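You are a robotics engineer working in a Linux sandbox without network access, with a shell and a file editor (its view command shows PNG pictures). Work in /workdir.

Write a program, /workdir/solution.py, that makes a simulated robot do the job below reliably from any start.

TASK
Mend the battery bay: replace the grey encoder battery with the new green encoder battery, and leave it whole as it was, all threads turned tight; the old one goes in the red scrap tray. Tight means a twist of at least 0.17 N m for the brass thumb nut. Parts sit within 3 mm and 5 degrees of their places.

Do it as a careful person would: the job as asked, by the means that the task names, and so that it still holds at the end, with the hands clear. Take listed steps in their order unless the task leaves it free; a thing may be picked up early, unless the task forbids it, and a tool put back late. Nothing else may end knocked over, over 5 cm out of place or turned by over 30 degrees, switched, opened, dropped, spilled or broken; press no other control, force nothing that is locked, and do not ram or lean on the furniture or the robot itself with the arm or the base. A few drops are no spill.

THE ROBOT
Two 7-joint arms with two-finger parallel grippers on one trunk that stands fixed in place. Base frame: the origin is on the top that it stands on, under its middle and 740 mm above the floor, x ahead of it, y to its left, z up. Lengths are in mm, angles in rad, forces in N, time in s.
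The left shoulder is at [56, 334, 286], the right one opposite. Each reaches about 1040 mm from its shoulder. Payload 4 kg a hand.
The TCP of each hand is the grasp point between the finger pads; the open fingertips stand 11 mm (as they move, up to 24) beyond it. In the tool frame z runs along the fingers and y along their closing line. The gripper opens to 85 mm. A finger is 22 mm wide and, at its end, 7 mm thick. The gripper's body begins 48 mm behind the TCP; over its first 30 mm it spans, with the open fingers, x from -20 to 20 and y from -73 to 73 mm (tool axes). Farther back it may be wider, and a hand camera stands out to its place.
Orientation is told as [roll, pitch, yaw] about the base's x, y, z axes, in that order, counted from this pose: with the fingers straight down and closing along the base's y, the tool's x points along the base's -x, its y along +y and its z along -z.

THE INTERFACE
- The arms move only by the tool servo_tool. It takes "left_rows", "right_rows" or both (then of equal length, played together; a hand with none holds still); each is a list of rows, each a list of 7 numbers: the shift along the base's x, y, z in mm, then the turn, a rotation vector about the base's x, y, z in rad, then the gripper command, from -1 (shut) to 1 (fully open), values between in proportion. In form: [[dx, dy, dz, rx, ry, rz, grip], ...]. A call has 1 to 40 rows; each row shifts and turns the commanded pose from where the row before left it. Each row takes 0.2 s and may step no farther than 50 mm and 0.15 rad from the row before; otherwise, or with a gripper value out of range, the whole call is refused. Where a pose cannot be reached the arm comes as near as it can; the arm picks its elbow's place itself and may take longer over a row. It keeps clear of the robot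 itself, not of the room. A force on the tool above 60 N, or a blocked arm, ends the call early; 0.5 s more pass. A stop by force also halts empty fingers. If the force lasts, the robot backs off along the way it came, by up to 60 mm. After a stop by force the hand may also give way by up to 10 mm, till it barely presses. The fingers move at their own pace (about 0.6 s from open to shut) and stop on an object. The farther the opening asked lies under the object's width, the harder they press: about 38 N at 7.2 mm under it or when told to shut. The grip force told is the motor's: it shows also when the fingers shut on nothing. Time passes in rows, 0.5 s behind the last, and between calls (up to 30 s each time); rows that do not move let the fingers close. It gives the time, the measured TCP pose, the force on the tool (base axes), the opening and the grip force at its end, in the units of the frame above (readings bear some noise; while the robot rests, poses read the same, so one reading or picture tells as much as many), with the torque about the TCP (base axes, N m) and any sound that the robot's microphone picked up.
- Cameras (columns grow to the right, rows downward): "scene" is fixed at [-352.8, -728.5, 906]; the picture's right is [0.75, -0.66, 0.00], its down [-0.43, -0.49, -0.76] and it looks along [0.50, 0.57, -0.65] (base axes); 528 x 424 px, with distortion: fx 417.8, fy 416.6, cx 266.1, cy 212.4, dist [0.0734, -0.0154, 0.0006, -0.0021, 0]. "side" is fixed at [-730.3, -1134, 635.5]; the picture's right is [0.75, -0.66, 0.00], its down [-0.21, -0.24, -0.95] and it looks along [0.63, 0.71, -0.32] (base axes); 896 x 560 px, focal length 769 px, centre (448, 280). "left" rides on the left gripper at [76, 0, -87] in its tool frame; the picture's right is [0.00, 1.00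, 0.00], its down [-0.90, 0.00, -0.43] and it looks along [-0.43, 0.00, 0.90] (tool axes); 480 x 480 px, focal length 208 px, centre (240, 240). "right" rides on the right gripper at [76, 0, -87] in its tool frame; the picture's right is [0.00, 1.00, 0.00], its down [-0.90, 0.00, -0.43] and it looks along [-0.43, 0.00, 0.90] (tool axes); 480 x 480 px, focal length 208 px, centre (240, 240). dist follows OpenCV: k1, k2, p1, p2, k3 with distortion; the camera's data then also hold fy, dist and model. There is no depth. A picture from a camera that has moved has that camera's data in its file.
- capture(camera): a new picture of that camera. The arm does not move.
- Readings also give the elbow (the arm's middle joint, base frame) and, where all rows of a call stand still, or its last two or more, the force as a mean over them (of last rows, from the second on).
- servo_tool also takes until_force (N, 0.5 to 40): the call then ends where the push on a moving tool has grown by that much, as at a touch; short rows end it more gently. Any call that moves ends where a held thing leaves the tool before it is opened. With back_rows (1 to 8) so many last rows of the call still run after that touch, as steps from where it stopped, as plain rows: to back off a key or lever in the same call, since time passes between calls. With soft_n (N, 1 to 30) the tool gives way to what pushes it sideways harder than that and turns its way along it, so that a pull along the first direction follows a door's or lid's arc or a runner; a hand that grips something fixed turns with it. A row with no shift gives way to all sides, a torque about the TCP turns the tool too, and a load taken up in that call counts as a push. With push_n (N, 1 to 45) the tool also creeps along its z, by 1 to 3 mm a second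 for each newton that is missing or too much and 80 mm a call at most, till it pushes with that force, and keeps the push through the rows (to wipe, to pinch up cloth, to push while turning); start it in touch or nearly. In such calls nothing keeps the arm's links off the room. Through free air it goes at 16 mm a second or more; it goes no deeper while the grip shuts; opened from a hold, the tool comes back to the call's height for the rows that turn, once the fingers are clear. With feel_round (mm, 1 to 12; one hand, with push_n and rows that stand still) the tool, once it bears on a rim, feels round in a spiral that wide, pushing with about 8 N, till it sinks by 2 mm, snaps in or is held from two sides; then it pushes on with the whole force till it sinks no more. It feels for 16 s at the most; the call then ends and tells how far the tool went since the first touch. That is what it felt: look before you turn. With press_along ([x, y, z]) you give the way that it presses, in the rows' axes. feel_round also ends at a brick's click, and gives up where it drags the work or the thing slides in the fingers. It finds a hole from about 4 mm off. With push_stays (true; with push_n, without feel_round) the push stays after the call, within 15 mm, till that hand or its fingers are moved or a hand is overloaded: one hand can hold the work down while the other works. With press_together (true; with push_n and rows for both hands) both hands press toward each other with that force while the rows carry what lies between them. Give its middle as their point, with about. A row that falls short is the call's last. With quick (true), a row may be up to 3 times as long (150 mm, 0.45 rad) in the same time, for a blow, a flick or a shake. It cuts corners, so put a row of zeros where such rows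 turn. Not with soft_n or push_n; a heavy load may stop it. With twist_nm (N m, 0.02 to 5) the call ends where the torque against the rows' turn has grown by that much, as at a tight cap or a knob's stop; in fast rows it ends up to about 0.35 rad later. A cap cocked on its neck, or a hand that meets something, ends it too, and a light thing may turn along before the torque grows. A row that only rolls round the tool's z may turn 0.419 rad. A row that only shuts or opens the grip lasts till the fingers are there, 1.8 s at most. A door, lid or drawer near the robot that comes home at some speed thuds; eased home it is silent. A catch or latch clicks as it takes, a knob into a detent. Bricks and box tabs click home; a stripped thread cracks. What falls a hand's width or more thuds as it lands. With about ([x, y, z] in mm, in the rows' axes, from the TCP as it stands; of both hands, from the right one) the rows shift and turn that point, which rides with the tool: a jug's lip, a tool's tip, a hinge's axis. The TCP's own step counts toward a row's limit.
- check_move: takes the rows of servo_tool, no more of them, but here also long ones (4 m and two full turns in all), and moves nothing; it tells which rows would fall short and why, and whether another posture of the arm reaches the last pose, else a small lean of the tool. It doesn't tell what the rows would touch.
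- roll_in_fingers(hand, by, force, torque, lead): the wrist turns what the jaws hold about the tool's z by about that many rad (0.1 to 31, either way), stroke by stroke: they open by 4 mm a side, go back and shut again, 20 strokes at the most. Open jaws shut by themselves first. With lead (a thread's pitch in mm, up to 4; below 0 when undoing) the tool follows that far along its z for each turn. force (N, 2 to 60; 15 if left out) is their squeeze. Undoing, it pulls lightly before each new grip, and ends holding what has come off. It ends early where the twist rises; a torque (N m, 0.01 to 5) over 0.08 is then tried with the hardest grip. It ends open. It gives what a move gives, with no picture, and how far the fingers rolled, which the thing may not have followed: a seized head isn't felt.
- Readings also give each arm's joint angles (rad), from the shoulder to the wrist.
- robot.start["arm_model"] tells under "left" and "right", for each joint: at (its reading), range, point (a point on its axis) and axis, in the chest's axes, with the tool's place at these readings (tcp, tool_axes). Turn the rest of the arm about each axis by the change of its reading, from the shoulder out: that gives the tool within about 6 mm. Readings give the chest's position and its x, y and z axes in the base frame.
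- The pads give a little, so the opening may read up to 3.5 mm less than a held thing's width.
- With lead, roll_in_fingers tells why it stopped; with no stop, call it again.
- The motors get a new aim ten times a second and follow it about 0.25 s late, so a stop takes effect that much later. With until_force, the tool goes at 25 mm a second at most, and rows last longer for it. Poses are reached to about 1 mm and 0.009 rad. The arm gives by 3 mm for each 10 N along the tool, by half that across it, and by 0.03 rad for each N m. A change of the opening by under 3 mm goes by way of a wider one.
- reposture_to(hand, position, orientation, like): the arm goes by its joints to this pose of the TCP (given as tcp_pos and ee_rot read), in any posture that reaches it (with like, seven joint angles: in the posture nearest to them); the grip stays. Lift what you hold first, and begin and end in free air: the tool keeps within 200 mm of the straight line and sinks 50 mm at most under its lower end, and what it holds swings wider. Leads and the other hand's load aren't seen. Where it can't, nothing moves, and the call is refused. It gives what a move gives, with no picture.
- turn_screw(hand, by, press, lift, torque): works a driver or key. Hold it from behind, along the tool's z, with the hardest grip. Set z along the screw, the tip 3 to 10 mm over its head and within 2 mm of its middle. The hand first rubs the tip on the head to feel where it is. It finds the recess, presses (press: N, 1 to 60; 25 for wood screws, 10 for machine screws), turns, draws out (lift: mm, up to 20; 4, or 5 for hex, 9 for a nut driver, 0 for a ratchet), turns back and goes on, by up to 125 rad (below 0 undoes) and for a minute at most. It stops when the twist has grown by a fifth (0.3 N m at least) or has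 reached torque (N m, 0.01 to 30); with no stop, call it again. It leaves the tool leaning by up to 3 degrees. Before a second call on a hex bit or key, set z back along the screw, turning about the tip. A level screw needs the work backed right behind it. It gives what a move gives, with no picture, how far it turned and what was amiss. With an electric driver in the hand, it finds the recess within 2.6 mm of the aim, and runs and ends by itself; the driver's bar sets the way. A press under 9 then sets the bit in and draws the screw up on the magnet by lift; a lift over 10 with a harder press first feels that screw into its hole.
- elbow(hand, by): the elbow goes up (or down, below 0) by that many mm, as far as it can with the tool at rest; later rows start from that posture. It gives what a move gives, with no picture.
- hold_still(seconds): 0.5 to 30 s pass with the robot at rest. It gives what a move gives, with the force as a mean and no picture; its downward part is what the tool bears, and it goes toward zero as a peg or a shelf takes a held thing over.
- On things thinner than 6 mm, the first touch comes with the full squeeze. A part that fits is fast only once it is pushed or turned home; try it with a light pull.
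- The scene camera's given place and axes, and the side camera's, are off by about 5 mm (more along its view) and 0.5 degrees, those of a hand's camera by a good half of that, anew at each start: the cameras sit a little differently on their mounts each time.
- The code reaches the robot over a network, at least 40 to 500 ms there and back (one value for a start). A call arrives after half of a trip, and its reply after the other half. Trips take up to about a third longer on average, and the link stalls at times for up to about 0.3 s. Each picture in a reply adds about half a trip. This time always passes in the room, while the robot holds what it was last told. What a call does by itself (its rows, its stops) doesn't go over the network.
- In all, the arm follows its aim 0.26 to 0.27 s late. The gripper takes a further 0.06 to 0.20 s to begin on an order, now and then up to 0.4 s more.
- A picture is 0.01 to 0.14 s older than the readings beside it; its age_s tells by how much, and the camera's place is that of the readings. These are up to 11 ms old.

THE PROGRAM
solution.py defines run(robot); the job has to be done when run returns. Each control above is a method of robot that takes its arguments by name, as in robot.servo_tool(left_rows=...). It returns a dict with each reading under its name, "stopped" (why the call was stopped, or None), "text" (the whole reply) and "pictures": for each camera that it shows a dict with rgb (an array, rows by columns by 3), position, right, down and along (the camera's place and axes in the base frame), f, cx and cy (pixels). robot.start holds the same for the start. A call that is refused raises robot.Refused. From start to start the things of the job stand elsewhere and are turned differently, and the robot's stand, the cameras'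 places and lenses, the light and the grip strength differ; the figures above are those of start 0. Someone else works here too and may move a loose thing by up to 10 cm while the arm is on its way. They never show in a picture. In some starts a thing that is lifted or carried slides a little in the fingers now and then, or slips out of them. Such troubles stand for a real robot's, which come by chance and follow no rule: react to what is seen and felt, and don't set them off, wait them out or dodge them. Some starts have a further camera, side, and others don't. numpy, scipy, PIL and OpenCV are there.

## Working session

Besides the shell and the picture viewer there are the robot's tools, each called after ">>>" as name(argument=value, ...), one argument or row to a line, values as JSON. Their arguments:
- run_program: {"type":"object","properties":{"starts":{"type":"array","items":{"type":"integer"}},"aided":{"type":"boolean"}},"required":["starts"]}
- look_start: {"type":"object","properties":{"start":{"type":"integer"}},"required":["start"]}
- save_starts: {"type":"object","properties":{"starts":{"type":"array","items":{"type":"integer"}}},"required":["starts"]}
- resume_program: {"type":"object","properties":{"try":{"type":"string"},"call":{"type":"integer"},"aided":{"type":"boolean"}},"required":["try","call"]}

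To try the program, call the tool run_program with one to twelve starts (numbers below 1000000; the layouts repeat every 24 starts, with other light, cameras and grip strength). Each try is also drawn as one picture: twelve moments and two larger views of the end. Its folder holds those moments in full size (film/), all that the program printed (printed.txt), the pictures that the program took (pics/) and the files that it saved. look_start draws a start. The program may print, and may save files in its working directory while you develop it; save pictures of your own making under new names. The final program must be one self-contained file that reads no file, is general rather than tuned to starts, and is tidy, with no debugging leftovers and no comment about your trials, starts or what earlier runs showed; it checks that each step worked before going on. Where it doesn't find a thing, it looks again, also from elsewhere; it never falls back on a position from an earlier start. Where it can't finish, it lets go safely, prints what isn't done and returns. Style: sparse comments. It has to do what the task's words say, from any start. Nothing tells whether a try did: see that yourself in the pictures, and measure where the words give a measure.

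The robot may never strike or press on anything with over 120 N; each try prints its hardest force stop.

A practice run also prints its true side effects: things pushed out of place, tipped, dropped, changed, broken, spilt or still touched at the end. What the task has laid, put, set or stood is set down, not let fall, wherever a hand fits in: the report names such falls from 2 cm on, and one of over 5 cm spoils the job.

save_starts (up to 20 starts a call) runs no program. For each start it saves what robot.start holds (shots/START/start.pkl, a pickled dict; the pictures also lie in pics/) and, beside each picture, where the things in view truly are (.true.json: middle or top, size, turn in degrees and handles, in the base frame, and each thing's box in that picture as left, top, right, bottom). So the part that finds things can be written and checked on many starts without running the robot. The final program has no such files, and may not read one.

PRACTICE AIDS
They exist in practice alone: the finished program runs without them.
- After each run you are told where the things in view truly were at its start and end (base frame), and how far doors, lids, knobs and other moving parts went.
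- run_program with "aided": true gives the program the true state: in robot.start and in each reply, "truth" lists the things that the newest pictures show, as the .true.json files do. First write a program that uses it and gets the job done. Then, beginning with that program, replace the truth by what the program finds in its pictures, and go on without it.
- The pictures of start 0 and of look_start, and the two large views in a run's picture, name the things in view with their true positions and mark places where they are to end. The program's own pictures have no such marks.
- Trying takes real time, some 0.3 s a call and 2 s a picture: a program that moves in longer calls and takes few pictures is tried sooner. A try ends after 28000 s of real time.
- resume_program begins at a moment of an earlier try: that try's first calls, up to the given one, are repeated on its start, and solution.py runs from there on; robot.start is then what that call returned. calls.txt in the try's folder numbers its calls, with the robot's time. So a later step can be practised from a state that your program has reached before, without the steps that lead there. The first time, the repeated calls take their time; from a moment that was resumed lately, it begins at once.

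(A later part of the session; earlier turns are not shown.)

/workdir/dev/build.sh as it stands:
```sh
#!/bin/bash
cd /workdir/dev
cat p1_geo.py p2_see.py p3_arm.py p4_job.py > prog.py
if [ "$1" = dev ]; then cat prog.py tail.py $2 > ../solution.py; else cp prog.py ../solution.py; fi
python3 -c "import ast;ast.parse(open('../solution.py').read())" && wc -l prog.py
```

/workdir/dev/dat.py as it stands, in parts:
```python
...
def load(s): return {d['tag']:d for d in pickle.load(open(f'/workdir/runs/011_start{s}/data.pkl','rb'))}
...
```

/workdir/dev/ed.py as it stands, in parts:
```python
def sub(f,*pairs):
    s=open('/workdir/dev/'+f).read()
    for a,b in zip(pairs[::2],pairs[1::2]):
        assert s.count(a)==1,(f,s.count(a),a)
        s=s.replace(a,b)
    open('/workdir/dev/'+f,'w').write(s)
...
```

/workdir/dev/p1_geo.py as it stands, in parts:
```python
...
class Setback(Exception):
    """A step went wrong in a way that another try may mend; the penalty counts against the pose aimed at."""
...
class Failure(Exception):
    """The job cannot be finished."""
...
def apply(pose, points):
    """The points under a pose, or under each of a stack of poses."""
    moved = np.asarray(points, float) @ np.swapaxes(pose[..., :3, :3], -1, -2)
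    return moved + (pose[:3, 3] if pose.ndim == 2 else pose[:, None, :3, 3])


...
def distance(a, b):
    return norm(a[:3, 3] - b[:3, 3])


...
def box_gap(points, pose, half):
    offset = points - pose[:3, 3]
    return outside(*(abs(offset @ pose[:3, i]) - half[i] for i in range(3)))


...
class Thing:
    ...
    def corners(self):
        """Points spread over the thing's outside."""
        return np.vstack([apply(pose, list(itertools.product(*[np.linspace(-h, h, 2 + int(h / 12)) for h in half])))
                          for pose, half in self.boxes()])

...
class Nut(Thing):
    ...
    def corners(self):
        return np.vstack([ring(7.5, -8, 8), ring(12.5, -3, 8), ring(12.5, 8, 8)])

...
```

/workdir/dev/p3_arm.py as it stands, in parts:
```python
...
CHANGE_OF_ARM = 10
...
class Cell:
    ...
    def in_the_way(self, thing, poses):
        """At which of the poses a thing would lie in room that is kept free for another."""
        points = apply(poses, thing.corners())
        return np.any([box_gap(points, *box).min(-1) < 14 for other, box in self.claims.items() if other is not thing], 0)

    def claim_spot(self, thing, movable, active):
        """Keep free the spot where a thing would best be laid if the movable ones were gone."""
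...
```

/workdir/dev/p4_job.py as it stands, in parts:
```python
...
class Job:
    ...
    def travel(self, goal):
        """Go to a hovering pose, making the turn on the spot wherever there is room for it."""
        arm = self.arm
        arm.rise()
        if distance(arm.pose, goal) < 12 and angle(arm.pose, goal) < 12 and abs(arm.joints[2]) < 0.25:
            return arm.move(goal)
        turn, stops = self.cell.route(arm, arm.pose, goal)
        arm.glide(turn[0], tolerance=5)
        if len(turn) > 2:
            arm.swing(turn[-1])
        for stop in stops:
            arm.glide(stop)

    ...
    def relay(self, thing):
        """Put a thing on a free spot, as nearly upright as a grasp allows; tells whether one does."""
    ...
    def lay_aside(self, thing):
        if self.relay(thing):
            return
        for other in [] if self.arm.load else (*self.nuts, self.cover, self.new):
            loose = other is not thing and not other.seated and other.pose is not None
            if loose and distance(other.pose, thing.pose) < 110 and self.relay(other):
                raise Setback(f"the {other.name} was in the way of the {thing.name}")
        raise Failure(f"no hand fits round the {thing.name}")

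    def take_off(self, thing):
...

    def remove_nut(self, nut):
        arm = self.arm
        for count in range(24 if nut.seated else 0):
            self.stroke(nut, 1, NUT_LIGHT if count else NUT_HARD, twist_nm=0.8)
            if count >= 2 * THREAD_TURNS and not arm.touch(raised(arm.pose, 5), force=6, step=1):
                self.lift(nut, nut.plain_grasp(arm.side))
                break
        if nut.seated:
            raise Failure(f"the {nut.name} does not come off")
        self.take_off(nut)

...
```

```bash
cd /workdir/dev; cat p3_arm.py
```

```text
# ---------------------------------------------------------------- the arms

UPPER_ARM, FOREARM, HAND_LENGTH = 420.8, 314.3, 310.0
ELBOW_LIMIT_X = 205.0
BEHIND_MAST = ((-158, 0, 105), (-295, 0, 720), 142)
STILL = [0.0] * 6


def steps_between(a, b, step):
    count = int(np.ceil(max(distance(a, b) / step, angle(a, b) / 8, 1)))
    return [np.r_[b[:3, 3] - a[:3, 3], turn_between(a, b)] / count] * count


def rolls(by, step=11.3):
    count = int(np.ceil(max(abs(by) / step, 1)))
    return [[0, 0, 0, 0, 0, np.radians(by) / count]] * count


class Arm:
    def __init__(self, robot, name):
        self.robot, self.name = robot, name
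        self.side = 1 if name == "left" else -1
        foot = robot.start["arm_model"][name]["point"][0]
        self.shoulder = np.add(robot.start["chest position"], [foot[0], foot[1], 0])
        self.mount = np.zeros(6)
        self.bay = None
        self.opening = 85.0
        self.load = None
        self.grasp = None
        self.read(robot.start)

    def read(self, reply):
        self.pose = frame(reply[self.name + "_tcp_pos"], *np.degrees(reply[self.name + "_ee_rot"])[::-1]) @ DOWN
        self.elbow, self.torque, self.width, self.joints = (
            np.array(reply[f"{self.name}_{key}"]) for key in ("elbow", "torque", "grip_width", "joint angles"))
        self.stopped, self.text = reply["stopped"], reply["text"]
        if self.load and self.width < self.opening + 1.2:
            lost, self.load = self.load, None
            lost.pose = self.pose @ inv(self.grasp.hand)
            lost.lose()
            raise Setback(f"the {lost.name} slipped out of the fingers")

    def mirrored(self, x, y, z, yaw):
        """An upright pose, given for the left arm, as this arm takes it."""
        return upright((x, self.side * y, z), self.side * yaw)

    def posture(self, hands):
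        """Joint angles for a stack of poses with the elbow right above the arm's line, and the arm's leeway there."""
        wrist = hands[:, :3, 3] - HAND_LENGTH * hands[:, :3, 2] - self.shoulder
        bearing = np.arctan2(wrist[:, 1], wrist[:, 0])
        cosine = ((wrist ** 2).sum(1) - UPPER_ARM ** 2 - FOREARM ** 2) / (2 * UPPER_ARM * FOREARM)
        bend = np.arccos(np.clip(cosine, -1, 1))
        stoop = (np.arctan2(norm(wrist[:, :2], axis=1), wrist[:, 2])
                 - np.arctan2(FOREARM * np.sin(bend), UPPER_ARM + FOREARM * np.cos(bend)))
        rest = Rotation.from_euler("ZY", np.c_[bearing, stoop + bend]).inv().as_matrix() @ hands[:, :3, :3]
        forward, sideways = rest[:, 0, 2], rest[:, 1, 2]
        swivel = np.arctan2(sideways, forward) * (forward > 0.2)
        rest = Rotation.from_euler("Z", -swivel[:, None]).as_matrix() @ rest
        flex, roll = np.arctan2(rest[:, 0, 2], rest[:, 2, 2]), np.arctan2(-rest[:, 1, 0], -rest[:, 1, 1])
        joints = np.c_[-self.side * bearing, stoop, 0 * bend, bend, self.side * swivel, flex, self.side * roll]
        # A hand that leans sideways on a straight wrist throws the elbow out.
        steady = (forward > 0.2) | (abs(sideways) < 0.15)
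        elbow = UPPER_ARM * np.c_[np.sin(stoop) * np.cos(bearing), np.sin(stoop) * np.sin(bearing), np.cos(stoop)]
        forearm = self.shoulder + np.linspace(elbow, wrist, 12)
        leeway = np.minimum(ELBOW_LIMIT_X - forearm[0, :, 0], rod_gap(forearm, *BEHIND_MAST).min(0))
        in_reach = (abs(bend - 1.4) < 1.05) & (abs(flex) < 1.95) & (abs(roll) < 2.92) & steady & (leeway > 0)
        return joints, np.where(in_reach, leeway, -np.inf)

    def strain(self, hand):
        """A cost for postures near a joint's limit or with the wrist straight."""
        bend, _, flex, roll = self.posture(hand[None])[0][0, 3:]
        return 30 * max(bend - 2.2, 0) + 2 * max(abs(roll) - 1.8, 0) + 12 * max(0.35 - flex, 0)

    def neutral(self, place):
        """The heading at which the last joint is in the middle of its range."""
        return np.degrees(np.arctan2(self.shoulder[1] - place[1], self.shoulder[0] - place[0]))

    def turning(self, place, start, end):
        """Upright poses at a place that lead from one pose's heading to another's, the way that the wrist allows."""
        offsets = []
        for hand in (start, end):
            neutral = self.neutral(backed(hand, HAND_LENGTH)[:3, 3])
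            offsets.append(np.clip(wrap(heading(hand) - neutral) + wrap(neutral - self.neutral(place)), -145, 145))
        return np.array([upright(place, self.neutral(place) + offset)
                         for offset in np.linspace(*offsets, 2 + int(np.ptp(offsets) / 15))])

    def servo(self, rows, **options):
        grip = float(np.clip(self.opening / 42.5 - 1, -1, 1))
        for first in range(0, len(rows), 40):
            batch = [[*map(float, row), grip] for row in rows[first:first + 40]]
            self.read(self.robot.servo_tool(**{self.name + "_rows": batch}, **options))
            if self.stopped:
                return

    def grip(self, opening):
        if opening != self.opening:
            self.opening = opening
            self.servo([STILL])

    def move(self, goal, tolerance=3.0, step=30.0, **options):
        """Go straight to a pose through free air."""
        for _ in range(3):
            if distance(self.pose, goal) < tolerance and angle(self.pose, goal) < 0.6 * tolerance:
                return
            self.servo(steps_between(self.pose, goal, step), **options)
            if self.stopped and "left the tool" not in self.stopped:
                raise Setback(f"the {self.name} hand met something")
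            if not self.stopped and distance(self.pose, goal) > 15:
                break
        if distance(self.pose, goal) > tolerance + 3 or angle(self.pose, goal) > 4:
            raise OutOfReach(f"the {self.name} hand fell short of its goal")

    def rise(self, step=20.0):
        """Draw back to the travelling height, or go straight up where the arm cannot draw back."""
        for goal in (hovering(self.pose), at_height(self.pose, TRAVEL_Z)):
            with suppress(OutOfReach):
                return self.move(goal, step=step)

    def touch(self, goal, force=3.5, step=1.5):
        """Go slowly toward a pose; tells whether something was met."""
        self.servo(steps_between(self.pose, goal, step), until_force=force)
        return bool(self.stopped)

    def swing(self, goal, share=1.0):
        """Go to a pose by the joints, bringing the elbow that share of the way back above the arm's line."""
        orientation = Rotation.from_matrix((goal @ DOWN)[:3, :3]).as_euler("xyz")
        like = self.joints + share * (self.posture(goal[None])[0][0] - self.joints)
        self.read(self.robot.reposture_to(hand=self.name, position=goal[:3, 3].tolist(),
                                          orientation=orientation.tolist(), like=like.tolist()))
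        if self.stopped or distance(self.pose, goal) > 10:
            raise Setback(f"the {self.name} arm was held up")

    def tuck(self):
        """Bring a strayed elbow back as far as there is a way for it."""
        for share in (1.0, 0.5, 0.25):
            with suppress(self.robot.Refused):
                if abs(self.joints[2]) > 0.25:
                    self.swing(self.pose, share)
        if self.elbow[0] > ELBOW_LIMIT_X and abs(self.joints[2]) > 0.5:
            raise Setback(f"the {self.name} elbow is too near the wall")

    def glide(self, goal, tolerance=3.0):
        """Go straight to a pose, leaning in stages so that the elbow cannot stray far."""
        for stage in np.array_split(between(self.pose, goal)[1:], 1 + int(abs(lean(goal) - lean(self.pose)) / 10)):
            self.tuck()
            self.move(stage[-1], tolerance)
        self.tuck()

    def look(self):
        return View(self.robot.capture(camera=self.name)["pictures"][self.name], self.mount)


# ---------------------------------------------------------------- planning

FINGER_ROOM = 13.0
CHANGE_OF_ARM = 10
CAMERA_POST = [((0, 0, 0), (0, 0, 48), 55), ((0, 0, 0), (0, 0, 90), 42), ((-8, 0, 105), (-145, 0, 720), 22)]
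CAMERA_BRACKET = (frame((-13, 0, 96.5)), np.array([90.0, 29.0, 11.5]))
BAY_PLATE, BAY_HOUSING = (88.0, 58.0, 5.0), (73.0, 42.0, 50.0)
BAY_LEVELS = (0.0, 5.0, 50.0, 77.0, 94.0)
BAY_PARTS = [((0, 0, 0), BAY_HOUSING)] + [((s * STUD_SPACING / 2, 0, z), half) for s in (-1, 1)
                                          for z, half in ((63.5, (7, 7, 13.5)), (86, (3, 3, 8.5)))]


def alike(hand, other):
    return distance(hand, other) < 20 and angle(hand, other) < 25 and norm(hand[:3, 2] - other[:3, 2]) < 0.17


def crowding(gap, wanted):
    return 12 * np.maximum(0, 1 - gap / wanted) ** 2


class Cell:
    """What is known of the surroundings, and where a hand fits among them."""

    def __init__(self, arms, things):
        self.arms, self.things = arms, things
        self.bay = None
        self.leaflet = None
        self.tried = []
        self.claims = {}
        self.rods = list(CAMERA_POST)
        for arm in arms:
            foot = arm.shoulder * [1, 1, 0]
            self.rods += [(foot, arm.shoulder + [0, 0, 150], 55), (foot - [45, 0, 0], foot + [-45, 0, 85], 38),
                          (arm.shoulder - [0, 0, 50], arm.shoulder + [0, 0, 50], 62)]

    def hubs(self):
        """Places above the bench with room for the hand to turn."""
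        return [np.array([x, y, TRAVEL_Z]) for x, y in (self.bay[:2, 3], (BENCH_MIDDLE, -140), (BENCH_MIDDLE, 140))]

    def gap(self, points, ignored):
        """How far points are from everything but the bench top and one thing."""
        boxes = [CAMERA_BRACKET] + [(self.bay @ frame(place), half) for place, half in BAY_PARTS]
        boxes += [(thing.pose @ pose, half) for thing in self.things if thing is not ignored and thing.pose is not None
                  for pose, half in thing.boxes()]
        gaps = [box_gap(points, *box) for box in boxes] + [rod_gap(points, *rod) for rod in self.rods]
        gaps += [BENCH_DEPTH - points[..., 0], box_gap(points, self.leaflet.pose, self.leaflet.half) - 6]
        return np.min(gaps, 0)

    def floor(self, place, ignored):
        """What a thing at that place would lie on."""
        tops = [(self.bay, BAY_PLATE, BLUE), (self.bay, BAY_HOUSING, BLUE)]
        for thing in self.things:
            if thing is not ignored and thing.pose is not None and thing.deck:
                tops.append((raised(thing.pose, thing.deck[0]), *thing.deck[1:]))
        z, colour = max([(0.0, BENCH)] + [(pose[2, 3] + half[2], colour) for pose, half, colour in tops
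                                          if box_gap(np.r_[place[:2], pose[2, 3]], pose, half) <= 0])
        return Floor(np.r_[place[:2], z], colour)

    def in_sight(self, view, places, thing):
        """Which of the places could hold the thing and are open to a view."""
        pixels = view.project(places) - view.centre
        past_fingers = pixels[:, 1] < 12 + np.maximum(abs(pixels[:, 0]) - 130, 0) / 2
        seen = past_fingers & (abs(pixels) < view.centre - 12).all(1)
        seen &= on_bench(places) & (norm(places - view.eye, axis=1) < 420)
        rays = places[seen] + np.linspace(0, 0.9, 10)[:, None, None] ** 2 * (view.eye - places[seen])
        seen[seen] = self.gap(rays, thing).min(0) > 2
        return seen

    def scan(self, view, thing, floors, span, cell):
        """Likely poses of a thing that may lie any way up within a span of one of the floors' places."""
        rough = []
        tinted = thing.hue and cv2.dilate(view.mask(thing.hue), np.ones((61, 61), np.uint8))
        for floor in floors:
            patch = Patch(view, thing, floor, span, cell)
            allowed = self.in_sight(view, patch.places, thing)
            if thing.hue:
                allowed &= sample(tinted, 2 * view.project(patch.places)) > 0
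            if allowed.any():
                rough += [patch.rough_match(*attitude, allowed) for attitude in thing.attitudes]
        return [match.pose for match in sorted(rough, key=lambda match: -match.score) if match.agreement > FAIR][:8]

    def weigh(self, views, thing, poses):
        """The best match near one of the poses that shows in the first view; the others have their say too."""
        matches = []
        for pose in poses:
            earlier = [view for view in views[1:] if self.in_sight(view, pose[None, :3, 3], thing)[0]]
            matches.append(refined([views[0], *earlier[:2]], thing, pose, self.floor(pose[:3, 3], thing)))
        return best_match(match for match in matches
                          if match.agreement > FAIR and self.in_sight(views[0], match.pose[None, :3, 3], thing)[0])

    def search(self, view, thing):
        """Scan a view for a thing closely about its place, and first all over if that is not known."""
        near = thing.pose
        if near is None:
            floors = [Floor(np.array([x, y, 0.0]), BENCH) for x in range(-10, 360, 120) for y in range(-360, 361, 120)]
            decks = [other.pose for other in self.things if other.deck and other.pose is not None]
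            floors += [self.floor(pose[:3, 3], thing) for pose in (self.bay, *decks)]
            near = self.weigh([view], thing, self.scan(view, thing, floors, 64, 2.0)).pose
        if near is None:
            return NO_MATCH
        thing.views.insert(0, view)
        poses = self.scan(view, thing, [self.floor(near[:3, 3], thing)], 24, thing.grain)
        return self.weigh(thing.views, thing, poses + [near] * bool(abs(near[2, :3]).max() > 0.999))

    def rooms(self, arm, hands, opening, thing=None, grasp=None):
        """The room about the arm, the hand and what it holds, at each of a stack of poses."""
        balls = hand_balls(opening)
        if grasp:
            balls = np.vstack([balls, np.insert(apply(inv(grasp.hand), thing.corners()), 3, 0, axis=1)])
        gaps = self.gap(apply(hands, balls[:, :3]), thing) - balls[:, 3]
        return np.minimum(gaps.min(1), arm.posture(hands)[1] / 3)

    def route(self, arm, start, goal):
        """A way between two hovering poses: a turn on the spot and the stops that follow it."""
        hubs, routes = self.hubs(), []
        for first, *others in [*zip([start[:3, 3], goal[:3, 3], *hubs]), *itertools.permutations(hubs, 2)]:
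            turn = arm.turning(first, start, goal)
            stops = [arm.turning(place, goal, goal)[0] for place in others] + [goal]
            way = np.vstack([between(start, turn[0]), turn, *map(between, [turn[-1], *stops], stops)])
            room = self.rooms(arm, way, arm.width, arm.load, arm.load and arm.grasp).min()
            if room > 6:
                return turn, stops
            routes.append((room, turn, stops))
        return max(routes[2:], key=lambda route: route[0])[1:]

    def access_cost(self, arm, hand, thing, grasp, needed=1.0):
        """The cost of opening the fingers at a pose and carrying the thing between there and a hub."""
        hover, least = hovering(hand), np.inf
        for way, opening, held in ((between(hand, hover), grasp.width + FINGER_ROOM, None),
                                   (between(backed(hand, 35), hover), grasp.width, grasp)):
            least = min(least, self.rooms(arm, way, opening, thing, held).min())
            if least < needed:
                return np.inf
        room = -np.inf
        for hub in sorted(self.hubs(), key=lambda hub: norm(hub - hover[:3, 3])):
            if room < min(least, 7) - 1:
                way = between(hover, arm.turning(hub, hover, hover)[0])
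                room = max(room, self.rooms(arm, way, grasp.width, thing, grasp).min())
        penalty = sum(cost for other, cost in self.tried if alike(hand, other))
        if room < needed or penalty >= 2 * OutOfReach.penalty:
            return np.inf
        return crowding(min(least, room), 18) + arm.strain(hand) + penalty

    def retake_cost(self, arm, thing, pose):
        """The cost of taking a thing up again where it was laid; the more the grasp helps to right it, the less."""
        tilt = lean(pose @ DOWN)
        if tilt < 45:
            grasp = thing.plain_grasp(arm.side)
            return self.access_cost(arm, frame(pose[:3, 3], heading(pose)) @ grasp.hand, thing, grasp)
        grasps = sorted(thing.grasps(pose), key=lambda grasp: lean(grasp.hand))
        hands = pose @ np.array([grasp.hand for grasp in grasps])
        for i in np.flatnonzero(self.rooms(arm, hands, 0, thing) > 1):
            cost = self.access_cost(arm, hands[i], thing, grasps[i])
            if cost < np.inf:
                return cost + (lean(grasps[i].hand) - lean(grasps[0].hand)) / 1.5
        return np.inf

    def choose_target(self, arm, thing, grasp, hand, targets):
        """The cheapest of the targets for a thing so held, as (cost, pose)."""
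        poses = targets.poses @ thing.spin(grasp)
        hands = poses @ grasp.hand
        costs = targets.costs + lean(hands) / 6 + abs(wrap(heading(hands) - heading(hand))) / 60
        usable = (lean(hands) < targets.lean + 5) & (abs(hands[:, 2, 1]) < 0.2) & (arm.posture(hands)[1] > 0)
        order = np.flatnonzero(usable)[np.argsort(costs[usable])]
        batches = (order[first:first + 100] for first in range(0, len(order), 100))
        roomy = (i for batch in batches
                 for i in batch[self.rooms(arm, hands[batch], grasp.width + FINGER_ROOM, thing) > 1])
        best = np.inf, None
        for i in itertools.islice(roomy, 600):
            if costs[i] > best[0] - 0.5:
                break
            cost = costs[i] + self.access_cost(arm, hands[i], thing, grasp)
            if cost < best[0] and targets.taken_again:
                cost += self.retake_cost(arm, thing, poses[i])
            if cost < best[0]:
                best = cost, poses[i]
        return best

    def choose_grasp(self, thing, targets, active):
        """The arm and grasp that take the thing to one of the targets most easily, or None."""
        picks, plans = [], []
        for arm, grasp in itertools.product(self.arms, thing.grasps(thing.pose, cramped=targets.cramped)):
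            access = self.access_cost(arm, thing.pose @ grasp.hand, thing, grasp, -3.0 if targets.cramped else 1.0)
            picks.append((grasp.cost + access + CHANGE_OF_ARM * (arm is not active), arm, grasp))
        for cost, arm, grasp in sorted(picks, key=lambda pick: pick[0]):
            if cost == np.inf or len(plans) == 4:
                break
            onward = self.choose_target(arm, thing, grasp, thing.pose @ grasp.hand, targets)[0]
            if onward < np.inf:
                plans.append((cost + onward, arm, grasp))
        return min(plans, key=lambda plan: plan[0])[1:] if plans else None

    def spots(self, thing, attitudes, cramped=False):
        """Free places on the bench for a thing, near the bay and well apart from the rest."""
        yaws = heading(self.bay) + np.arange(0, 180, 10 if cramped and isinstance(thing, Cover) else 30)
        poses = level_poses(thing.resting(self.bay)[:3, 3], 320, 16, yaws)
        poses = poses[abs(poses[:, 0, 3] - BENCH_DEPTH / 2) < BENCH_DEPTH / 2 - (0 if cramped else 20)]
        points = apply(poses, thing.corners())
        gaps = np.minimum(self.gap(points, thing), box_gap(points, self.bay, BAY_PLATE) + 4).min(1)
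        costs = crowding(gaps, 40) + norm(poses[:, :3, 3] - self.bay[:3, 3], axis=1) / 40
        costs += ((poses[:, 0, 3] - BENCH_MIDDLE) / 50) ** 2 + 40 * self.in_the_way(thing, poses)
        free = (gaps > (5 if cramped else 12)) & on_bench(points).all(1)
        poses, costs = poses[free] @ inv(thing.resting(UPRIGHT)), costs[free]
        ways = [(frame(yaw=yaw) @ thing.resting(attitude), cost) for attitude, cost in attitudes for yaw in (0, 180)]
        return Targets(np.vstack([poses @ way for way, _ in ways]), np.hstack([costs + cost for _, cost in ways]), 45,
                       taken_again=True, cramped=cramped)

    def in_the_way(self, thing, poses):
        """At which of the poses a thing would lie in room that is kept free for another."""
        points = apply(poses, thing.corners())
        return np.any([box_gap(points, *box).min(-1) < 14 for other, box in self.claims.items() if other is not thing], 0)

    def claim_spot(self, thing, movable, active):
        """Keep free the spot where a thing would best be laid if the movable ones were gone."""
        cleared = copy(self)
        cleared.things = [other for other in self.things if other not in movable]
        spots, best = cleared.spots(thing, [(UPRIGHT, 0)]), np.inf
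        for arm in self.arms:
            cost, spot = cleared.choose_target(arm, thing, thing.plain_grasp(arm.side), arm.pose, spots)
            if cost + CHANGE_OF_ARM * (arm is not active) < best:
                best, self.claims[thing] = cost + CHANGE_OF_ARM * (arm is not active), (spot, abs(thing.corners()).max(0))
```

```bash
cd /workdir/dev; cat p2_see.py; cat t14.py; cat tail.py
```

```text
# ---------------------------------------------------------------- seeing

HUES = {"brass": (46, 22, 0.2), "green": (130, 36, 0.13), "red": (2, 16, 0.3), "blue": (222, 22, 0.3)}
BEARINGS = ring(1, 0, 36)[:, :2]
OUTLINE_INSET_PX = 0.6
FAIR, GOOD = 0.42, 0.75


class Match(NamedTuple):
    score: float
    agreement: float
    pose: np.ndarray


NO_MATCH = Match(0.0, 0.0, None)


def best_match(matches):
    return max([NO_MATCH, *matches], key=lambda match: match.score)


def extent(pixels):
    """How far a shape reaches toward each bearing in the picture."""
    return (pixels @ BEARINGS.T).max(0)


def sample(image, pixels):
    return map_coordinates(image, [pixels[..., 1], pixels[..., 0]], order=1)


def matted(rgb, glare):
    """A picture with the glare on brass toned down."""
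    red, green, blue = np.split(rgb, 3, axis=2)
    return np.where(glare | ((red > 0.8) & (green > blue + 0.25)), np.float32(BRASS) * red ** 0.3, rgb)


class View:
    """A white-balanced picture with its camera; mount corrects the camera's given place and axes."""

    def __init__(self, picture, mount):
        self.focal, self.centre = picture["f"], np.array([picture["cx"], picture["cy"]])
        self.given_eye = np.array(picture["position"], float)
        self.given_axes = np.array([picture["right"], picture["down"], picture["along"]], float)
        self.remount(mount)
        rgb = picture["rgb"].astype(np.float32)
        some = rgb[::4, ::4].reshape(-1, 3)
        low, high = np.percentile(some.min(1), [70, 94])
        white = np.maximum(np.median(some[(some.min(1) >= low) & (some.min(1) <= high)], 0), 1)
        self.rgb = np.minimum(rgb / white, 250 / white.max())
        self.grey = self.rgb.mean(2)
        self.matt = matted(self.rgb, rgb.max(2, keepdims=True) > np.clip(232, 1.1 * white.max(), 1.4 * white.max()))
        fine = cv2.resize(cv2.GaussianBlur(self.rgb, (0, 0), 0.7), None, fx=2, fy=2)
        self.hsv = cv2.split(cv2.cvtColor(fine, cv2.COLOR_RGB2HSV))

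    def remount(self, mount):
        self.eye = self.given_eye + mount[:3] @ self.given_axes
        self.axes = Rotation.from_rotvec(mount[3:], degrees=True).as_matrix() @ self.given_axes

    def project(self, points):
        q = (np.asarray(points) - self.eye) @ self.axes.T
        return q[..., :2] / np.maximum(q[..., 2:], 1) * self.focal + self.centre

    def level_point(self, pixel, z):
        ray = np.append((pixel - self.centre) / self.focal, 1) @ self.axes
        return self.eye + ray * (z - self.eye[2]) / min(ray[2], -1e-3)

    def mask(self, colour):
        """Where the colour is, at twice the picture's size, cut at half its local strength."""
        hue, saturation, value = self.hsv
        if colour == "black":
            around = cv2.morphologyEx(value, cv2.MORPH_CLOSE, np.ones((71, 71), np.uint8))
            found = (value < 0.55 * around) & (saturation * value < 0.07)
        else:
            middle, spread, least = HUES[colour]
            chroma = saturation * value * (abs(wrap(hue - middle)) < spread)
            peak = cv2.dilate(chroma, np.ones((7, 7), np.uint8))
            found = (chroma > 0.45 * peak) & (saturation > least) & (chroma > 0.07)
        return cv2.morphologyEx(found.astype(np.uint8), cv2.MORPH_OPEN, np.ones((3, 3), np.uint8))

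    def blobs(self, colour):
        mask = cv2.morphologyEx(self.mask(colour), cv2.MORPH_CLOSE, np.ones((5, 5), np.uint8))
        contours = cv2.findContours(mask, cv2.RETR_EXTERNAL, cv2.CHAIN_APPROX_NONE)[0]
        return [c[:, 0] / 2 - 0.25 for c in contours if cv2.contourArea(c) > 100]

    def slopes(self, blur):
        level = cv2.GaussianBlur(np.log(self.grey + 0.15), (0, 0), blur)
        return [cv2.Sobel(level, cv2.CV_32F, *order) * blur / 8 for order in ((1, 0), (0, 1))]

    def edge_pixels(self, edges, poses):
        """Pixels and normals of a model's edges, for one pose or a stack of them."""
        pixels = self.project(apply(poses, edges[:, :3]))
        along = self.project(apply(poses, edges[:, :3] + edges[:, 3:])) - pixels
        return pixels, along[..., ::-1] * [1, -1] / (norm(along, axis=-1, keepdims=True) + 1e-9)


def blob_middle(blob):
    return (blob.min(0) + blob.max(0)) / 2


def outline_error(view, thing, pose, reach):
    return extent(view.project(apply(pose, thing.outline))) - OUTLINE_INSET_PX - reach


def fit_outline(view, thing, blob, pose_of, spread):
    """Fit a thing's outline to a blob; gives the pose and the share of the outline that agrees."""
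    reach = extent(blob)
    fit = least_squares(lambda x: np.r_[outline_error(view, thing, pose_of(*x), reach), x / spread],
                        np.zeros(len(spread)), loss="soft_l1")
    fit = least_squares(lambda x: np.r_[outline_error(view, thing, pose_of(*x), reach), x / spread],
                        fit.x, loss="cauchy", f_scale=0.6)
    return pose_of(*fit.x), np.exp(-(fit.fun[:len(reach)] / 1.8) ** 2).mean()


def edge_scores(view, edges, poses, blur=1.5):
    pixels, normals = view.edge_pixels(edges, np.array(poses))
    gx, gy = (sample(g, pixels) for g in view.slopes(blur))
    across = abs(gx * normals[..., 0] + gy * normals[..., 1])
    along = abs(gx * normals[..., 1] - gy * normals[..., 0])
    return ((across - along) / (np.hypot(gx, gy) + 0.04)).mean(-1)


def fit_edges(view, edges, pose_of, spread, start=None):
    """Pull a model's edges onto the picture's; gives the pose and the share of them that agrees."""
    x = np.zeros(len(spread)) if start is None else np.array(start, float)
    gx, gy = view.slopes(0.8)
    for span in (4.0, 2.5, 2.5):
        pixels, normals = view.edge_pixels(edges, pose_of(*x))
        steps = np.arange(-span, span + 0.1, 0.25)
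        probes = pixels[:, None] + steps[:, None] * normals[:, None]
        strength = abs(sample(gx, probes) * normals[:, :1] + sample(gy, probes) * normals[:, 1:])
        strength = cv2.GaussianBlur(strength, (7, 1), 1.5)
        offset = steps[strength.argmax(1)]
        clear = (strength.max(1) > 0.015) & (abs(offset) < span)
        found = pixels + offset[:, None] * normals

        def error(x):
            miss = ((view.edge_pixels(edges, pose_of(*x))[0] - found) * normals).sum(1)
            return np.r_[miss[clear], x / spread]

        fit = least_squares(error, x, loss="cauchy", f_scale=0.5)
        x = fit.x
    return pose_of(*x), (abs(fit.fun[:-len(x)]) < 1.0).sum() / len(edges)


def sight_coloured(view, thing, allowed, floor):
    """Every fair match of a coloured thing that stands upright on a floor."""
    for blob in view.blobs(thing.hue):
        place = view.level_point(blob_middle(blob), floor + thing.half[2])
        if not allowed(place):
            continue
        guess = min((frame(place, yaw) for yaw in ([0] if isinstance(thing, Nut) else range(0, 180, 15))),
                    key=lambda pose: outline_error(view, thing, pose, extent(blob)).std())
        spread = [50, 50, 0.01 if isinstance(thing, Nut) else 90]
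        pose, agreement = fit_outline(view, thing, blob, lambda *x: slid(guess, *x), spread)
        if agreement > FAIR:
            yield Match(agreement, agreement, pose)


def sight_cover(view, cover, allowed, floor):
    """Every fair match of the cover, sought where it is expected and round whatever may be its black handle."""
    height = cover.resting(UPRIGHT, floor)[2, 3]
    places = [] if cover.pose is None else [at_height(cover.pose, height)[:3, 3]]
    for blob in view.blobs("black"):
        place = view.level_point(blob_middle(blob), height)
        if 20 < np.ptp(blob, axis=0).max() * ((place - view.eye) @ view.axes[2]) / view.focal < 60:
            places.append(place)
    for place in filter(allowed, places):
        guesses = level_poses(place, 3, 1.5, range(0, 180, 3))
        guess = guesses[edge_scores(view, cover.edges, guesses).argmax()]
        pose, agreement = fit_edges(view, cover.edges, lambda *x: slid(guess, *x), [20, 20, 20])
        if agreement > FAIR:
            yield Match(agreement, agreement, pose)


def sight_upright(view, thing, allowed, floor=0.0):
    if isinstance(thing, Cover):
        return best_match(sight_cover(view, thing, allowed, floor))
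    return best_match(sight_coloured(view, thing, allowed, floor) if thing.hue else [])


def levels(rgb):
    return np.log(np.asarray(rgb, np.float32) + 0.15)


def relief(rgb):
    """The slopes of a picture's three colours, with faint and strong edges counting nearly alike."""
    smooth = cv2.GaussianBlur(levels(rgb), (0, 0), 1.0)
    slopes = cv2.merge([cv2.Sobel(smooth, cv2.CV_32F, *order) for order in ((1, 0), (0, 1))])
    return slopes / (norm(slopes, axis=2, keepdims=True) + 1.3)


def likeness(rgb, colour):
    own = levels(colour)
    miss = levels(rgb) - own
    return np.exp(-(miss.mean(2) / 0.5) ** 4 - (miss.std(2) / (0.06 + 0.5 * own.std())) ** 2)


class Patch:
    """A square of a view, laid out level above a floor, in which a thing is sought by drawing it."""

    def __init__(self, view, thing, floor, span, cell):
        self.eye, self.thing, self.floor, self.cell = view.eye, thing, floor, cell
        self.middle = floor.place + [0, 0, thing.half[2]]
        slant = min(norm((self.middle - self.eye)[:2]) / (self.eye[2] - self.middle[2]), 1.5)
        self.margin = int((norm(thing.corners(), axis=1).max() + 15 * slant) / cell) + 5
        size = self.margin + int(span / cell)
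        y, x = np.mgrid[-size:size + 1, -size:size + 1] * cell
        points = np.dstack([x, y, 0 * x]) + self.middle
        self.places = points[self.margin:-self.margin, self.margin:-self.margin].reshape(-1, 3)
        rgb = view.matt if thing.hue == "brass" else view.rgb
        rgb = cv2.remap(rgb, view.project(points).astype(np.float32), None, cv2.INTER_LINEAR, borderValue=floor.colour)
        rgb /= np.float32(np.clip(np.percentile(rgb.mean(2), 65) / np.mean(floor.colour), 0.4, 1))
        bare = 0.4 * likeness(rgb, floor.colour) + 0.3
        self.features = np.dstack([relief(rgb)] + [likeness(rgb, 0.85 * np.array(colour)) - bare
                                                   for _, colour in thing.parts])

    def draw(self, pose):
        """The thing's colours at a pose, and where each of its parts shows."""
        size, parts = 2 * self.margin + 1, self.thing.parts
        paint = np.tile(np.float32(self.floor.colour), (3 * size, 3 * size, 1))
        shows = np.zeros((3 * size, 3 * size, len(parts)), np.float32)
        level = apply(inv(pose), self.eye)[2]
        for i in np.argsort([min(level - points[:, 2].min(), points[:, 2].max() - level) for points, _ in parts]):
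            rays, colour = apply(pose, parts[i][0]) - self.eye, parts[i][1]
            flat = self.eye + rays * (self.middle[2] - self.eye[2]) / rays[:, 2:] - self.middle
            pixels = np.int32(16 * (3 * (flat[:, :2] / self.cell + self.margin) + 1))
            cv2.fillConvexPoly(shows, cv2.convexHull(pixels), np.eye(4)[i].tolist(), shift=4)
            cv2.fillConvexPoly(paint, cv2.convexHull(pixels), [0.6 * c for c in colour], shift=4)
            cv2.fillConvexPoly(paint, cv2.convexHull(pixels[rays[:, 2] > rays[:, 2].max() - 1.5]), colour, shift=4)
        return [cv2.resize(image, (size, size), interpolation=cv2.INTER_AREA) for image in (paint, shows)]

    def compare(self, pose, allowed=True):
        """The best match among the shifts of a pose that the patch has room for."""
        paint, shows = self.draw(pose)
        edges, areas = relief(paint), 0.075 * self.cell * shows
        full = (edges ** 2).sum() + 0.7 * areas.sum() + 1
        found = cv2.matchTemplate(self.features, np.dstack([edges, areas]), cv2.TM_CCORR).ravel() * allowed
        i = found.argmax()
        return Match(found[i] / np.sqrt(full), found[i] / full / 0.75, shifted(pose, self.places[i] - self.middle))

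    def rough_match(self, attitude, period, allowed):
        pose = self.thing.resting(shifted(attitude, self.middle), self.floor.place[2])
        return best_match(self.compare(slid(pose, 0, 0, yaw), allowed) for yaw in range(0, period, 12))


def refined(views, thing, pose, floor):
    """The pose nearby that suits all the views best, with its agreement in the first of them."""
    patches, pose = [Patch(view, thing, floor, 0, 1.0) for view in views], thing.resting(pose, floor.place[2])
    fit = minimize(lambda x: -sum(patch.compare(slid(pose, *x)).score for patch in patches), np.zeros(3),
                   method="Nelder-Mead",
                   options={"initial_simplex": np.eye(4, 3) * [1.5, 1.5, 4], "xatol": 0.2, "fatol": 1})
    return patches[0].compare(slid(pose, *fit.x))._replace(score=-fit.fun)


def label_sense(view, pose):
    """Positive where the label's lighter upper line lies toward the battery's y axis."""
    x, y = np.meshgrid(np.arange(-15, 15.1, 0.5), np.arange(-7.25, 7.3, 0.5))
    patch = sample(view.grey, view.project(apply(pose, np.dstack([x, y, np.full_like(x, Battery.half[2])]))))
    paper = np.median(patch[:, abs(x[0]) > 12], axis=1)[:, None]
    ink = np.clip(0.96 - patch / np.maximum(paper, 1e-3), 0, 1) * (abs(x) < 11)
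    return -(ink * np.sign(y)).sum() / (ink.sum() + 5)


def sight_bay(views):
    """The bay's frame from its two nuts: x along the studs, y away from the robot."""
    nut = Nut("nut", 1)
    for view in views:
        places = []
        for blob in view.blobs("brass"):
            place = view.level_point(blob_middle(blob), nut.seat[2, 3])
            if on_bench(place) and abs(outline_error(view, nut, frame(place), extent(blob))).mean() < 2:
                places.append(place * [1, 1, 0])
        blue = view.mask("blue").astype(np.float32)
        for a, b in itertools.permutations(places, 2):
            if a[1] > b[1] and abs(norm(a - b) - STUD_SPACING) < 9:
                bay = frame((a + b) / 2, np.degrees(np.arctan2(b[1] - a[1], b[0] - a[0])))
                if sample(blue, 2 * view.project(apply(bay, rectangle_edges(160, 100, 5)[:, :3]))).mean() > 0.2:
                    return bay
    return None


def calibrate(views, bay, nuts):
    """Solve the camera's mount and the bay's frame together from several views of the seated nuts."""
    sightings = []
    for view in views:
        reaches = [extent(blob) for blob in view.blobs("brass")]
        for nut in nuts if reaches else []:
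            errors = [outline_error(view, nut, bay @ nut.seat, reach) for reach in reaches]
            best = np.argmin([abs(error).mean() for error in errors])
            if abs(errors[best]).mean() < 22 and abs(errors[best].mean()) < 2.5:
                sightings.append((view, nut, reaches[best]))
    if len(sightings) < 6:
        raise Setback("the thumb nuts were not seen well enough")

    def error(x):
        for view in views:
            view.remount(x[:6])
        pose = slid(bay, *x[6:9])
        misses = [outline_error(view, nut, pose @ nut.seat, reach) + x[9] for view, nut, reach in sightings]
        return np.r_[np.concatenate(misses), x[:3] / 10, x[3:6] * 2]

    fit = least_squares(error, np.zeros(10), loss="soft_l1")
    fit = least_squares(error, fit.x, loss="cauchy", f_scale=0.4)
    if np.median(abs(error(fit.x))) > 0.7:
        raise Setback("the views of the thumb nuts do not agree")
    return fit.x[:6], slid(bay, *fit.x[6:9])


def sight_leaflet(views):
    """Find the leaning plane on which the views show the same print."""
    prints = []
    for view in views:
        detail = cv2.GaussianBlur(view.grey, (0, 0), 1.2) - cv2.GaussianBlur(view.grey, (0, 0), 5)
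        detail[int(view.centre[1]) + 15:] = 0
        prints.append(np.tanh(detail / 0.06))
    ys = np.arange(-360, 361, 4.0)
    grid = np.dstack(np.meshgrid([0.0], ys, np.arange(10, 230, 5.0))).reshape(len(ys), 3, -1).swapaxes(1, 2)

    def match(x, yaw):
        points = apply(Leaflet(x, 0, yaw).foot, grid)
        seen = [sample(image, view.project(points)) for image, view in zip(prints, views)]
        return sum(a * b for a, b in itertools.combinations(seen, 2)).mean(1)

    x, yaw = max(itertools.product(range(140, 330, 4), range(-12, 13, 2)), key=lambda c: match(*c).sum())
    x, yaw = max(itertools.product(x + np.arange(-3, 4), yaw + np.arange(-2, 2.1, 0.5)), key=lambda c: match(*c).sum())
    columns = match(x, yaw)
    window = np.convolve(np.clip(columns, -0.05, 0.1), np.ones(101), "same")
    return Leaflet(x, ys[window > 0.98 * window.max()].mean(), yaw)
from t6 import *
import collections
if not os.path.exists('/tmp/lay.pkl') if (os:=__import__('os')) else 0:
    L={}
    for f in sorted(glob.glob('/workdir/runs/*/pics.pkl')):
        P=[p for p in pickle.load(open(f,'rb')) if p.get('leaflet') is not None and p.get('known') and p['known']['green battery'] is not None and p['known']['scrap tray'] is not None and p['bay'] is not None]
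        if P: p=P[min(len(P)-1,4)]; L[f.split('_')[1]]=(round(p['bay'][0,3]/5)*5,p['known']['green battery'],p['known']['scrap tray'],p['leaflet'])
    pickle.dump(list(L.values()),open('/tmp/lay.pkl','wb'))
LAY=pickle.load(open('/tmp/lay.pkl','rb'))
def mk(rng):
    while True:
        a,b,c=[LAY[i] for i in rng.integers(len(LAY),size=3)]
        if not a[0]==b[0]==c[0]: continue
        J=Job(rb); C=J.cell; C.bay=frame((a[0],0,0),-90); Lf=Leaflet(0,0,0); Lf.foot=a[3]; Lf.pose=Lf.foot@frame((Lf.half[0],0,Lf.half[2])); C.leaflet=Lf
        for t in C.things:
            if t.seated: t.pose=C.bay@t.seat
        J.new.pose,J.tray.pose=b[1],c[2]
        if all(box_gap(apply(t.pose,t.corners()),Lf.pose,Lf.half).min()>10 for t in (J.new,J.tray)): return J
def shove(C,t,rng):
    for _ in range(50):
        a=rng.uniform(0,6.3); P=slid(t.pose,*(rng.uniform(30,100)*np.array([np.cos(a),np.sin(a)])),rng.uniform(-20,20)); pts=apply(P,t.corners())
        if min(C.gap(pts,t).min(),box_gap(pts,C.bay,BAY_PLATE).min())>8 and pts[:,0].min()>-60: t.pose=P; return
def relay(C,t,arm,held=False):
    for cr in (False,True):
        S=C.spots(t,LAYINGS[0],cr); p=(arm,t.plain_grasp(arm.side)) if held else C.choose_grasp(t,S,arm)
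        if p:
            c,P=C.choose_target(p[0],t,p[1],t.pose@p[1].hand,S)
            if P is not None: return p[0],P,cr,c
    return arm,None,None,None
if __name__=='__main__':
  rng=np.random.default_rng(int(sys.argv[1])); tot=collections.Counter()
  for n in range(int(sys.argv[2])):
    J=mk(rng); C=J.cell; arm=J.arms[1]; when=rng.integers(8); out=[]; ev=[]
    if when==0: shove(C,J.new,rng)
    for k,t in enumerate(J.nuts):
        if when==1 and k: shove(C,J.new,rng)
        C.claim_spot(J.cover,J.nuts,arm); _,P,cr,c=relay(C,t,arm,True); t.pose=P; t.seated=False; out.append(f'N{d(P)[:-6]}) {c:.0f}')
        if c>40: ev.append('nutblock')
    if when==2: shove(C,J.new,rng)
    arm,P,cr,c=relay(C,J.cover,arm); C.claims.clear()
    if P is not None and when==3: shove(C,J.new if arm.side>0 else J.tray,rng); arm,P,cr,c=relay(C,J.cover,arm,True)
    if P is None: ev.append(f'NOCOVER{min(when,4)}')
    else:
        ev+=['cramped']*cr+['coverR']*(arm.side<0); J.cover.pose=P; J.cover.seated=False; out.append(f'C{d(P)} {c:.0f}')
        for t,T in ((J.old,None),(J.new,J.seats(J.new)),(J.cover,J.seats(J.cover)),*[(x,J.seats(x,range(0,360,30))) for x in J.nuts]):
            if when>3 and rng.random()<.25: shove(C,J.tray if t is J.old else t,rng); out.append('shove '+t.name[:5]+d((J.tray if t is J.old else t).pose))
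            T=T or J.in_tray(t)
            for k in range(3):
                p=C.choose_grasp(t,T,arm)
                if p: arm=p[0]; t.pose=C.choose_target(arm,t,p[1],t.pose@p[1].hand,T)[1]; t.seated=t is not J.old; break
                arm,P,cr,c=relay(C,t,arm)
                if P is None: break
                t.pose=P; t.seated=False; ev.append('relay'+t.name[:5]+'C'*cr)
            if not p: ev.append('STUCK'+t.name[:5]); break
    tot.update(ev+['n'])
    if any(e[0].isupper() or 'block' in e for e in ev): print(C.bay[0,3],'G',d(J.new.pose),*out,*ev,flush=True)
  print(tot)


# ==== DEV ====
import pickle as _pk, traceback as _tb, sys as _sys, time as _time
_run, _print = run, print
_LOG = []; _PICS = []; _J = []
def _log(*a): _LOG.append(' '.join(str(x) for x in a))
def print(*a): _log('##', *a); _print(*[str(x)[:150] for x in a])
def _where():
    f, n = _sys._getframe(2), []
    while f and f.f_code.co_name not in ('persist', 'run'):
        if f.f_code.co_name not in ('servo',): n.append(f.f_code.co_name)
        f = f.f_back
    return '/'.join(n[::-1])
class _Proxy:
    def __init__(s, r): s.r, s.start, s.Refused, s.n = r, r.start, r.Refused, 0
    def __getattr__(s, name):
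        def call(**k):
            s.n += 1
            try: t = getattr(s.r, name)(**k)
            except s.r.Refused as e:
                _log(s.n, _where(), 'REFUSED', e, k if name != 'servo_tool' else ''); raise
            if name == 'capture':
                tr = [x for x in t.get('truth', []) if any(w in x['name'] for w in ('thumb', 'battery cover', 'encoder b', 'scrap'))]
                _log(s.n, _where(), 'PIC', *[f"{x['name'].split()[0][:3] if 'cover' not in x['name'] else 'cov'}{[round(v) for v in x.get('centre', x.get('top'))]}y{x.get('yaw')}t{x.get('tilt')}".replace(' ', '') for x in tr])
                a = [a for a in _J[0].arms if a.name == k['camera']]
                if a:
                    a = a[0]
                    _PICS.append(dict(n=s.n, where=_where(), hand=a.name, cam={q: v for q, v in t['pictures'][k['camera']].items() if q != 'rgb'}, pose=a.pose, w=a.width, mount=a.mount, bay=a.bay, load=a.load and a.load.name, grasp=a.grasp and a.grasp.hand, truth=t.get('truth'), leaflet=_J[0].cell.leaflet and _J[0].cell.leaflet.foot, known={x.name: x.pose for x in _J[0].cell.things}))
                return t
            h = k.get('hand') or ('left' if 'left_rows' in k else 'right' if 'right_rows' in k else _J[0].arm.name)
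            extra = [l for l in t['text'].split('\n') if not l.startswith(('left_', 'right_', 'chest', 'time', 'truth', 'left joints', 'right joints', 'stopped'))]
            f = lambda v, d=1: ','.join(f'{x:.{d}f}' for x in v)
            _log(s.n, f"t{t['time']:.0f}", h[0].upper(), _where(), 'p', f(t[h + '_tcp_pos']), 'r', f(np.degrees(t[h + '_ee_rot'])), 'q', f(np.array(t[h + '_joint angles'])[[2, 4, 5, 6]]), 'e%.0f' % t[h + '_elbow'][0], 'F', f(t[h + '_ft_force']), 'T', f(t[h + '_torque'], 2), 'w', t[h + '_grip_width'], (t['stopped'] or '')[:90].replace('stopped in ', 'STOP '), *[e[:140] for e in extra])
            return t
        return call
_init, _sight = Job.__init__, Job.sight
def _i(s, r): _J.append(s); _init(s, r)
def _s(s, thing, view, *a, **k):
    t0 = _time.process_time(); r = _sight(s, thing, view, *a, **k)
    _log('     sight', thing.name, round(float(r[1]), 2), *(() if r[2] is None else (r[2][:3, 3].round(1), round(heading(r[2]), 1), 'up', r[2][2, :3].round(0) + 0)), f'{_time.process_time() - t0:.1f}s'); return r
Job.__init__, Job.sight = _i, _s
_sp = Job.standing_proud
def _p2(s, n):
    r = _sp(s, n); _log('     proud', round(r, 2)); return r
Job.standing_proud = _p2
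_cal = calibrate
def calibrate(*a):
    r = _cal(*a); _log('     calibrate', r[0].round(2), r[1][:3, 3].round(2), round(heading(r[1]), 2)); return r
def run(robot):
    try: _run(_Proxy(robot))
    except Exception:
        _log(_tb.format_exc()); _print(_tb.format_exc()[-600:])
    open('log.txt', 'w').write('\n'.join(_LOG) + '\n'); _pk.dump(_PICS, open('pics.pkl', 'wb'))
```

```bash
cd /workdir/dev; cat ed.py; python3 - <<'E'
from ed import *
sub('p4_job.py','''        for other in [] if self.arm.load else (*self.nuts, self.cover, self.new):
            loose = other is not thing and not other.seated and other.pose is not None
            if loose and distance(other.pose, thing.pose) < 110 and self.relay(other):
                raise Setback(f"the {other.name} was in the way of the {thing.name}")
        raise Failure(f"no hand fits round the {thing.name}")
''','''        if self.arm.load or not self.make_room(thing):
            raise Failure(f"there is no room to handle the {thing.name}")
        raise Setback(f"something was in the way of the {thing.name}")

    def make_room(self, thing):
        """Move a neighbour away from a thing, or from the spot where it could be laid."""
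        loose = [other for other in (*self.nuts, self.cover, self.new)
                 if other is not thing and not other.seated and other.pose is not None]
        if thing.seated:
            self.cell.claim_spot(thing, loose, self.arm)
        else:
            self.cell.claims[thing] = thing.pose, thing.half + 60
        return any(self.cell.in_the_way(other, other.pose) and self.relay(other) for other in loose)
''')
sub('p4_job.py','''        arm = self.arm
        arm.load.pose, arm.load = arm.pose @ inv(arm.grasp.hand), None
''','''        arm = self.arm
        self.cell.claims.pop(arm.load, None)
        arm.load.pose, arm.load = arm.pose @ inv(arm.grasp.hand), None
''')
sub('p4_job.py','''    def remove_nut(self, nut):
        arm = self.arm
''','''    def remove_nut(self, nut):
        arm = self.arm
        if self.old.seated:
            self.cell.claim_spot(self.cover, self.nuts, arm)
''')
sub('p3_arm.py','''        points = apply(poses, thing.corners())
        return np.any([box_gap(points, *box).min(-1) < 14 for other, box in self.claims.items() if other is not thing], 0)
''','''        boxes = [box for other, box in self.claims.items() if other is not thing]
        return np.any([box_gap(apply(poses, thing.corners()), *box).min(-1) < 14 for box in boxes], 0)
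''')
sub('p3_arm.py','''            if cost + CHANGE_OF_ARM * (arm is not active) < best:
                best, self.claims[thing] = cost + CHANGE_OF_ARM * (arm is not active), (spot, abs(thing.corners()).max(0))
''','''            cost += CHANGE_OF_ARM * (arm is not active)
            if cost < best:
                best, self.claims[thing] = cost, (spot, abs(thing.corners()).max(0))
''')
E
./build.sh dev; awk 'length>120{print FILENAME": "FNR}' p?_*.py
```

```text
def sub(f,*pairs):
    s=open('/workdir/dev/'+f).read()
    for a,b in zip(pairs[::2],pairs[1::2]):
        assert s.count(a)==1,(f,s.count(a),a)
        s=s.replace(a,b)
    open('/workdir/dev/'+f,'w').write(s)
def cut(f,a,b,new):
    s=open('/workdir/dev/'+f).read(); i=s.index(a); j=s.index(b,i+1) if b else len(s)
    open('/workdir/dev/'+f,'w').write(s[:i]+new+s[j:])
1568 prog.py
```

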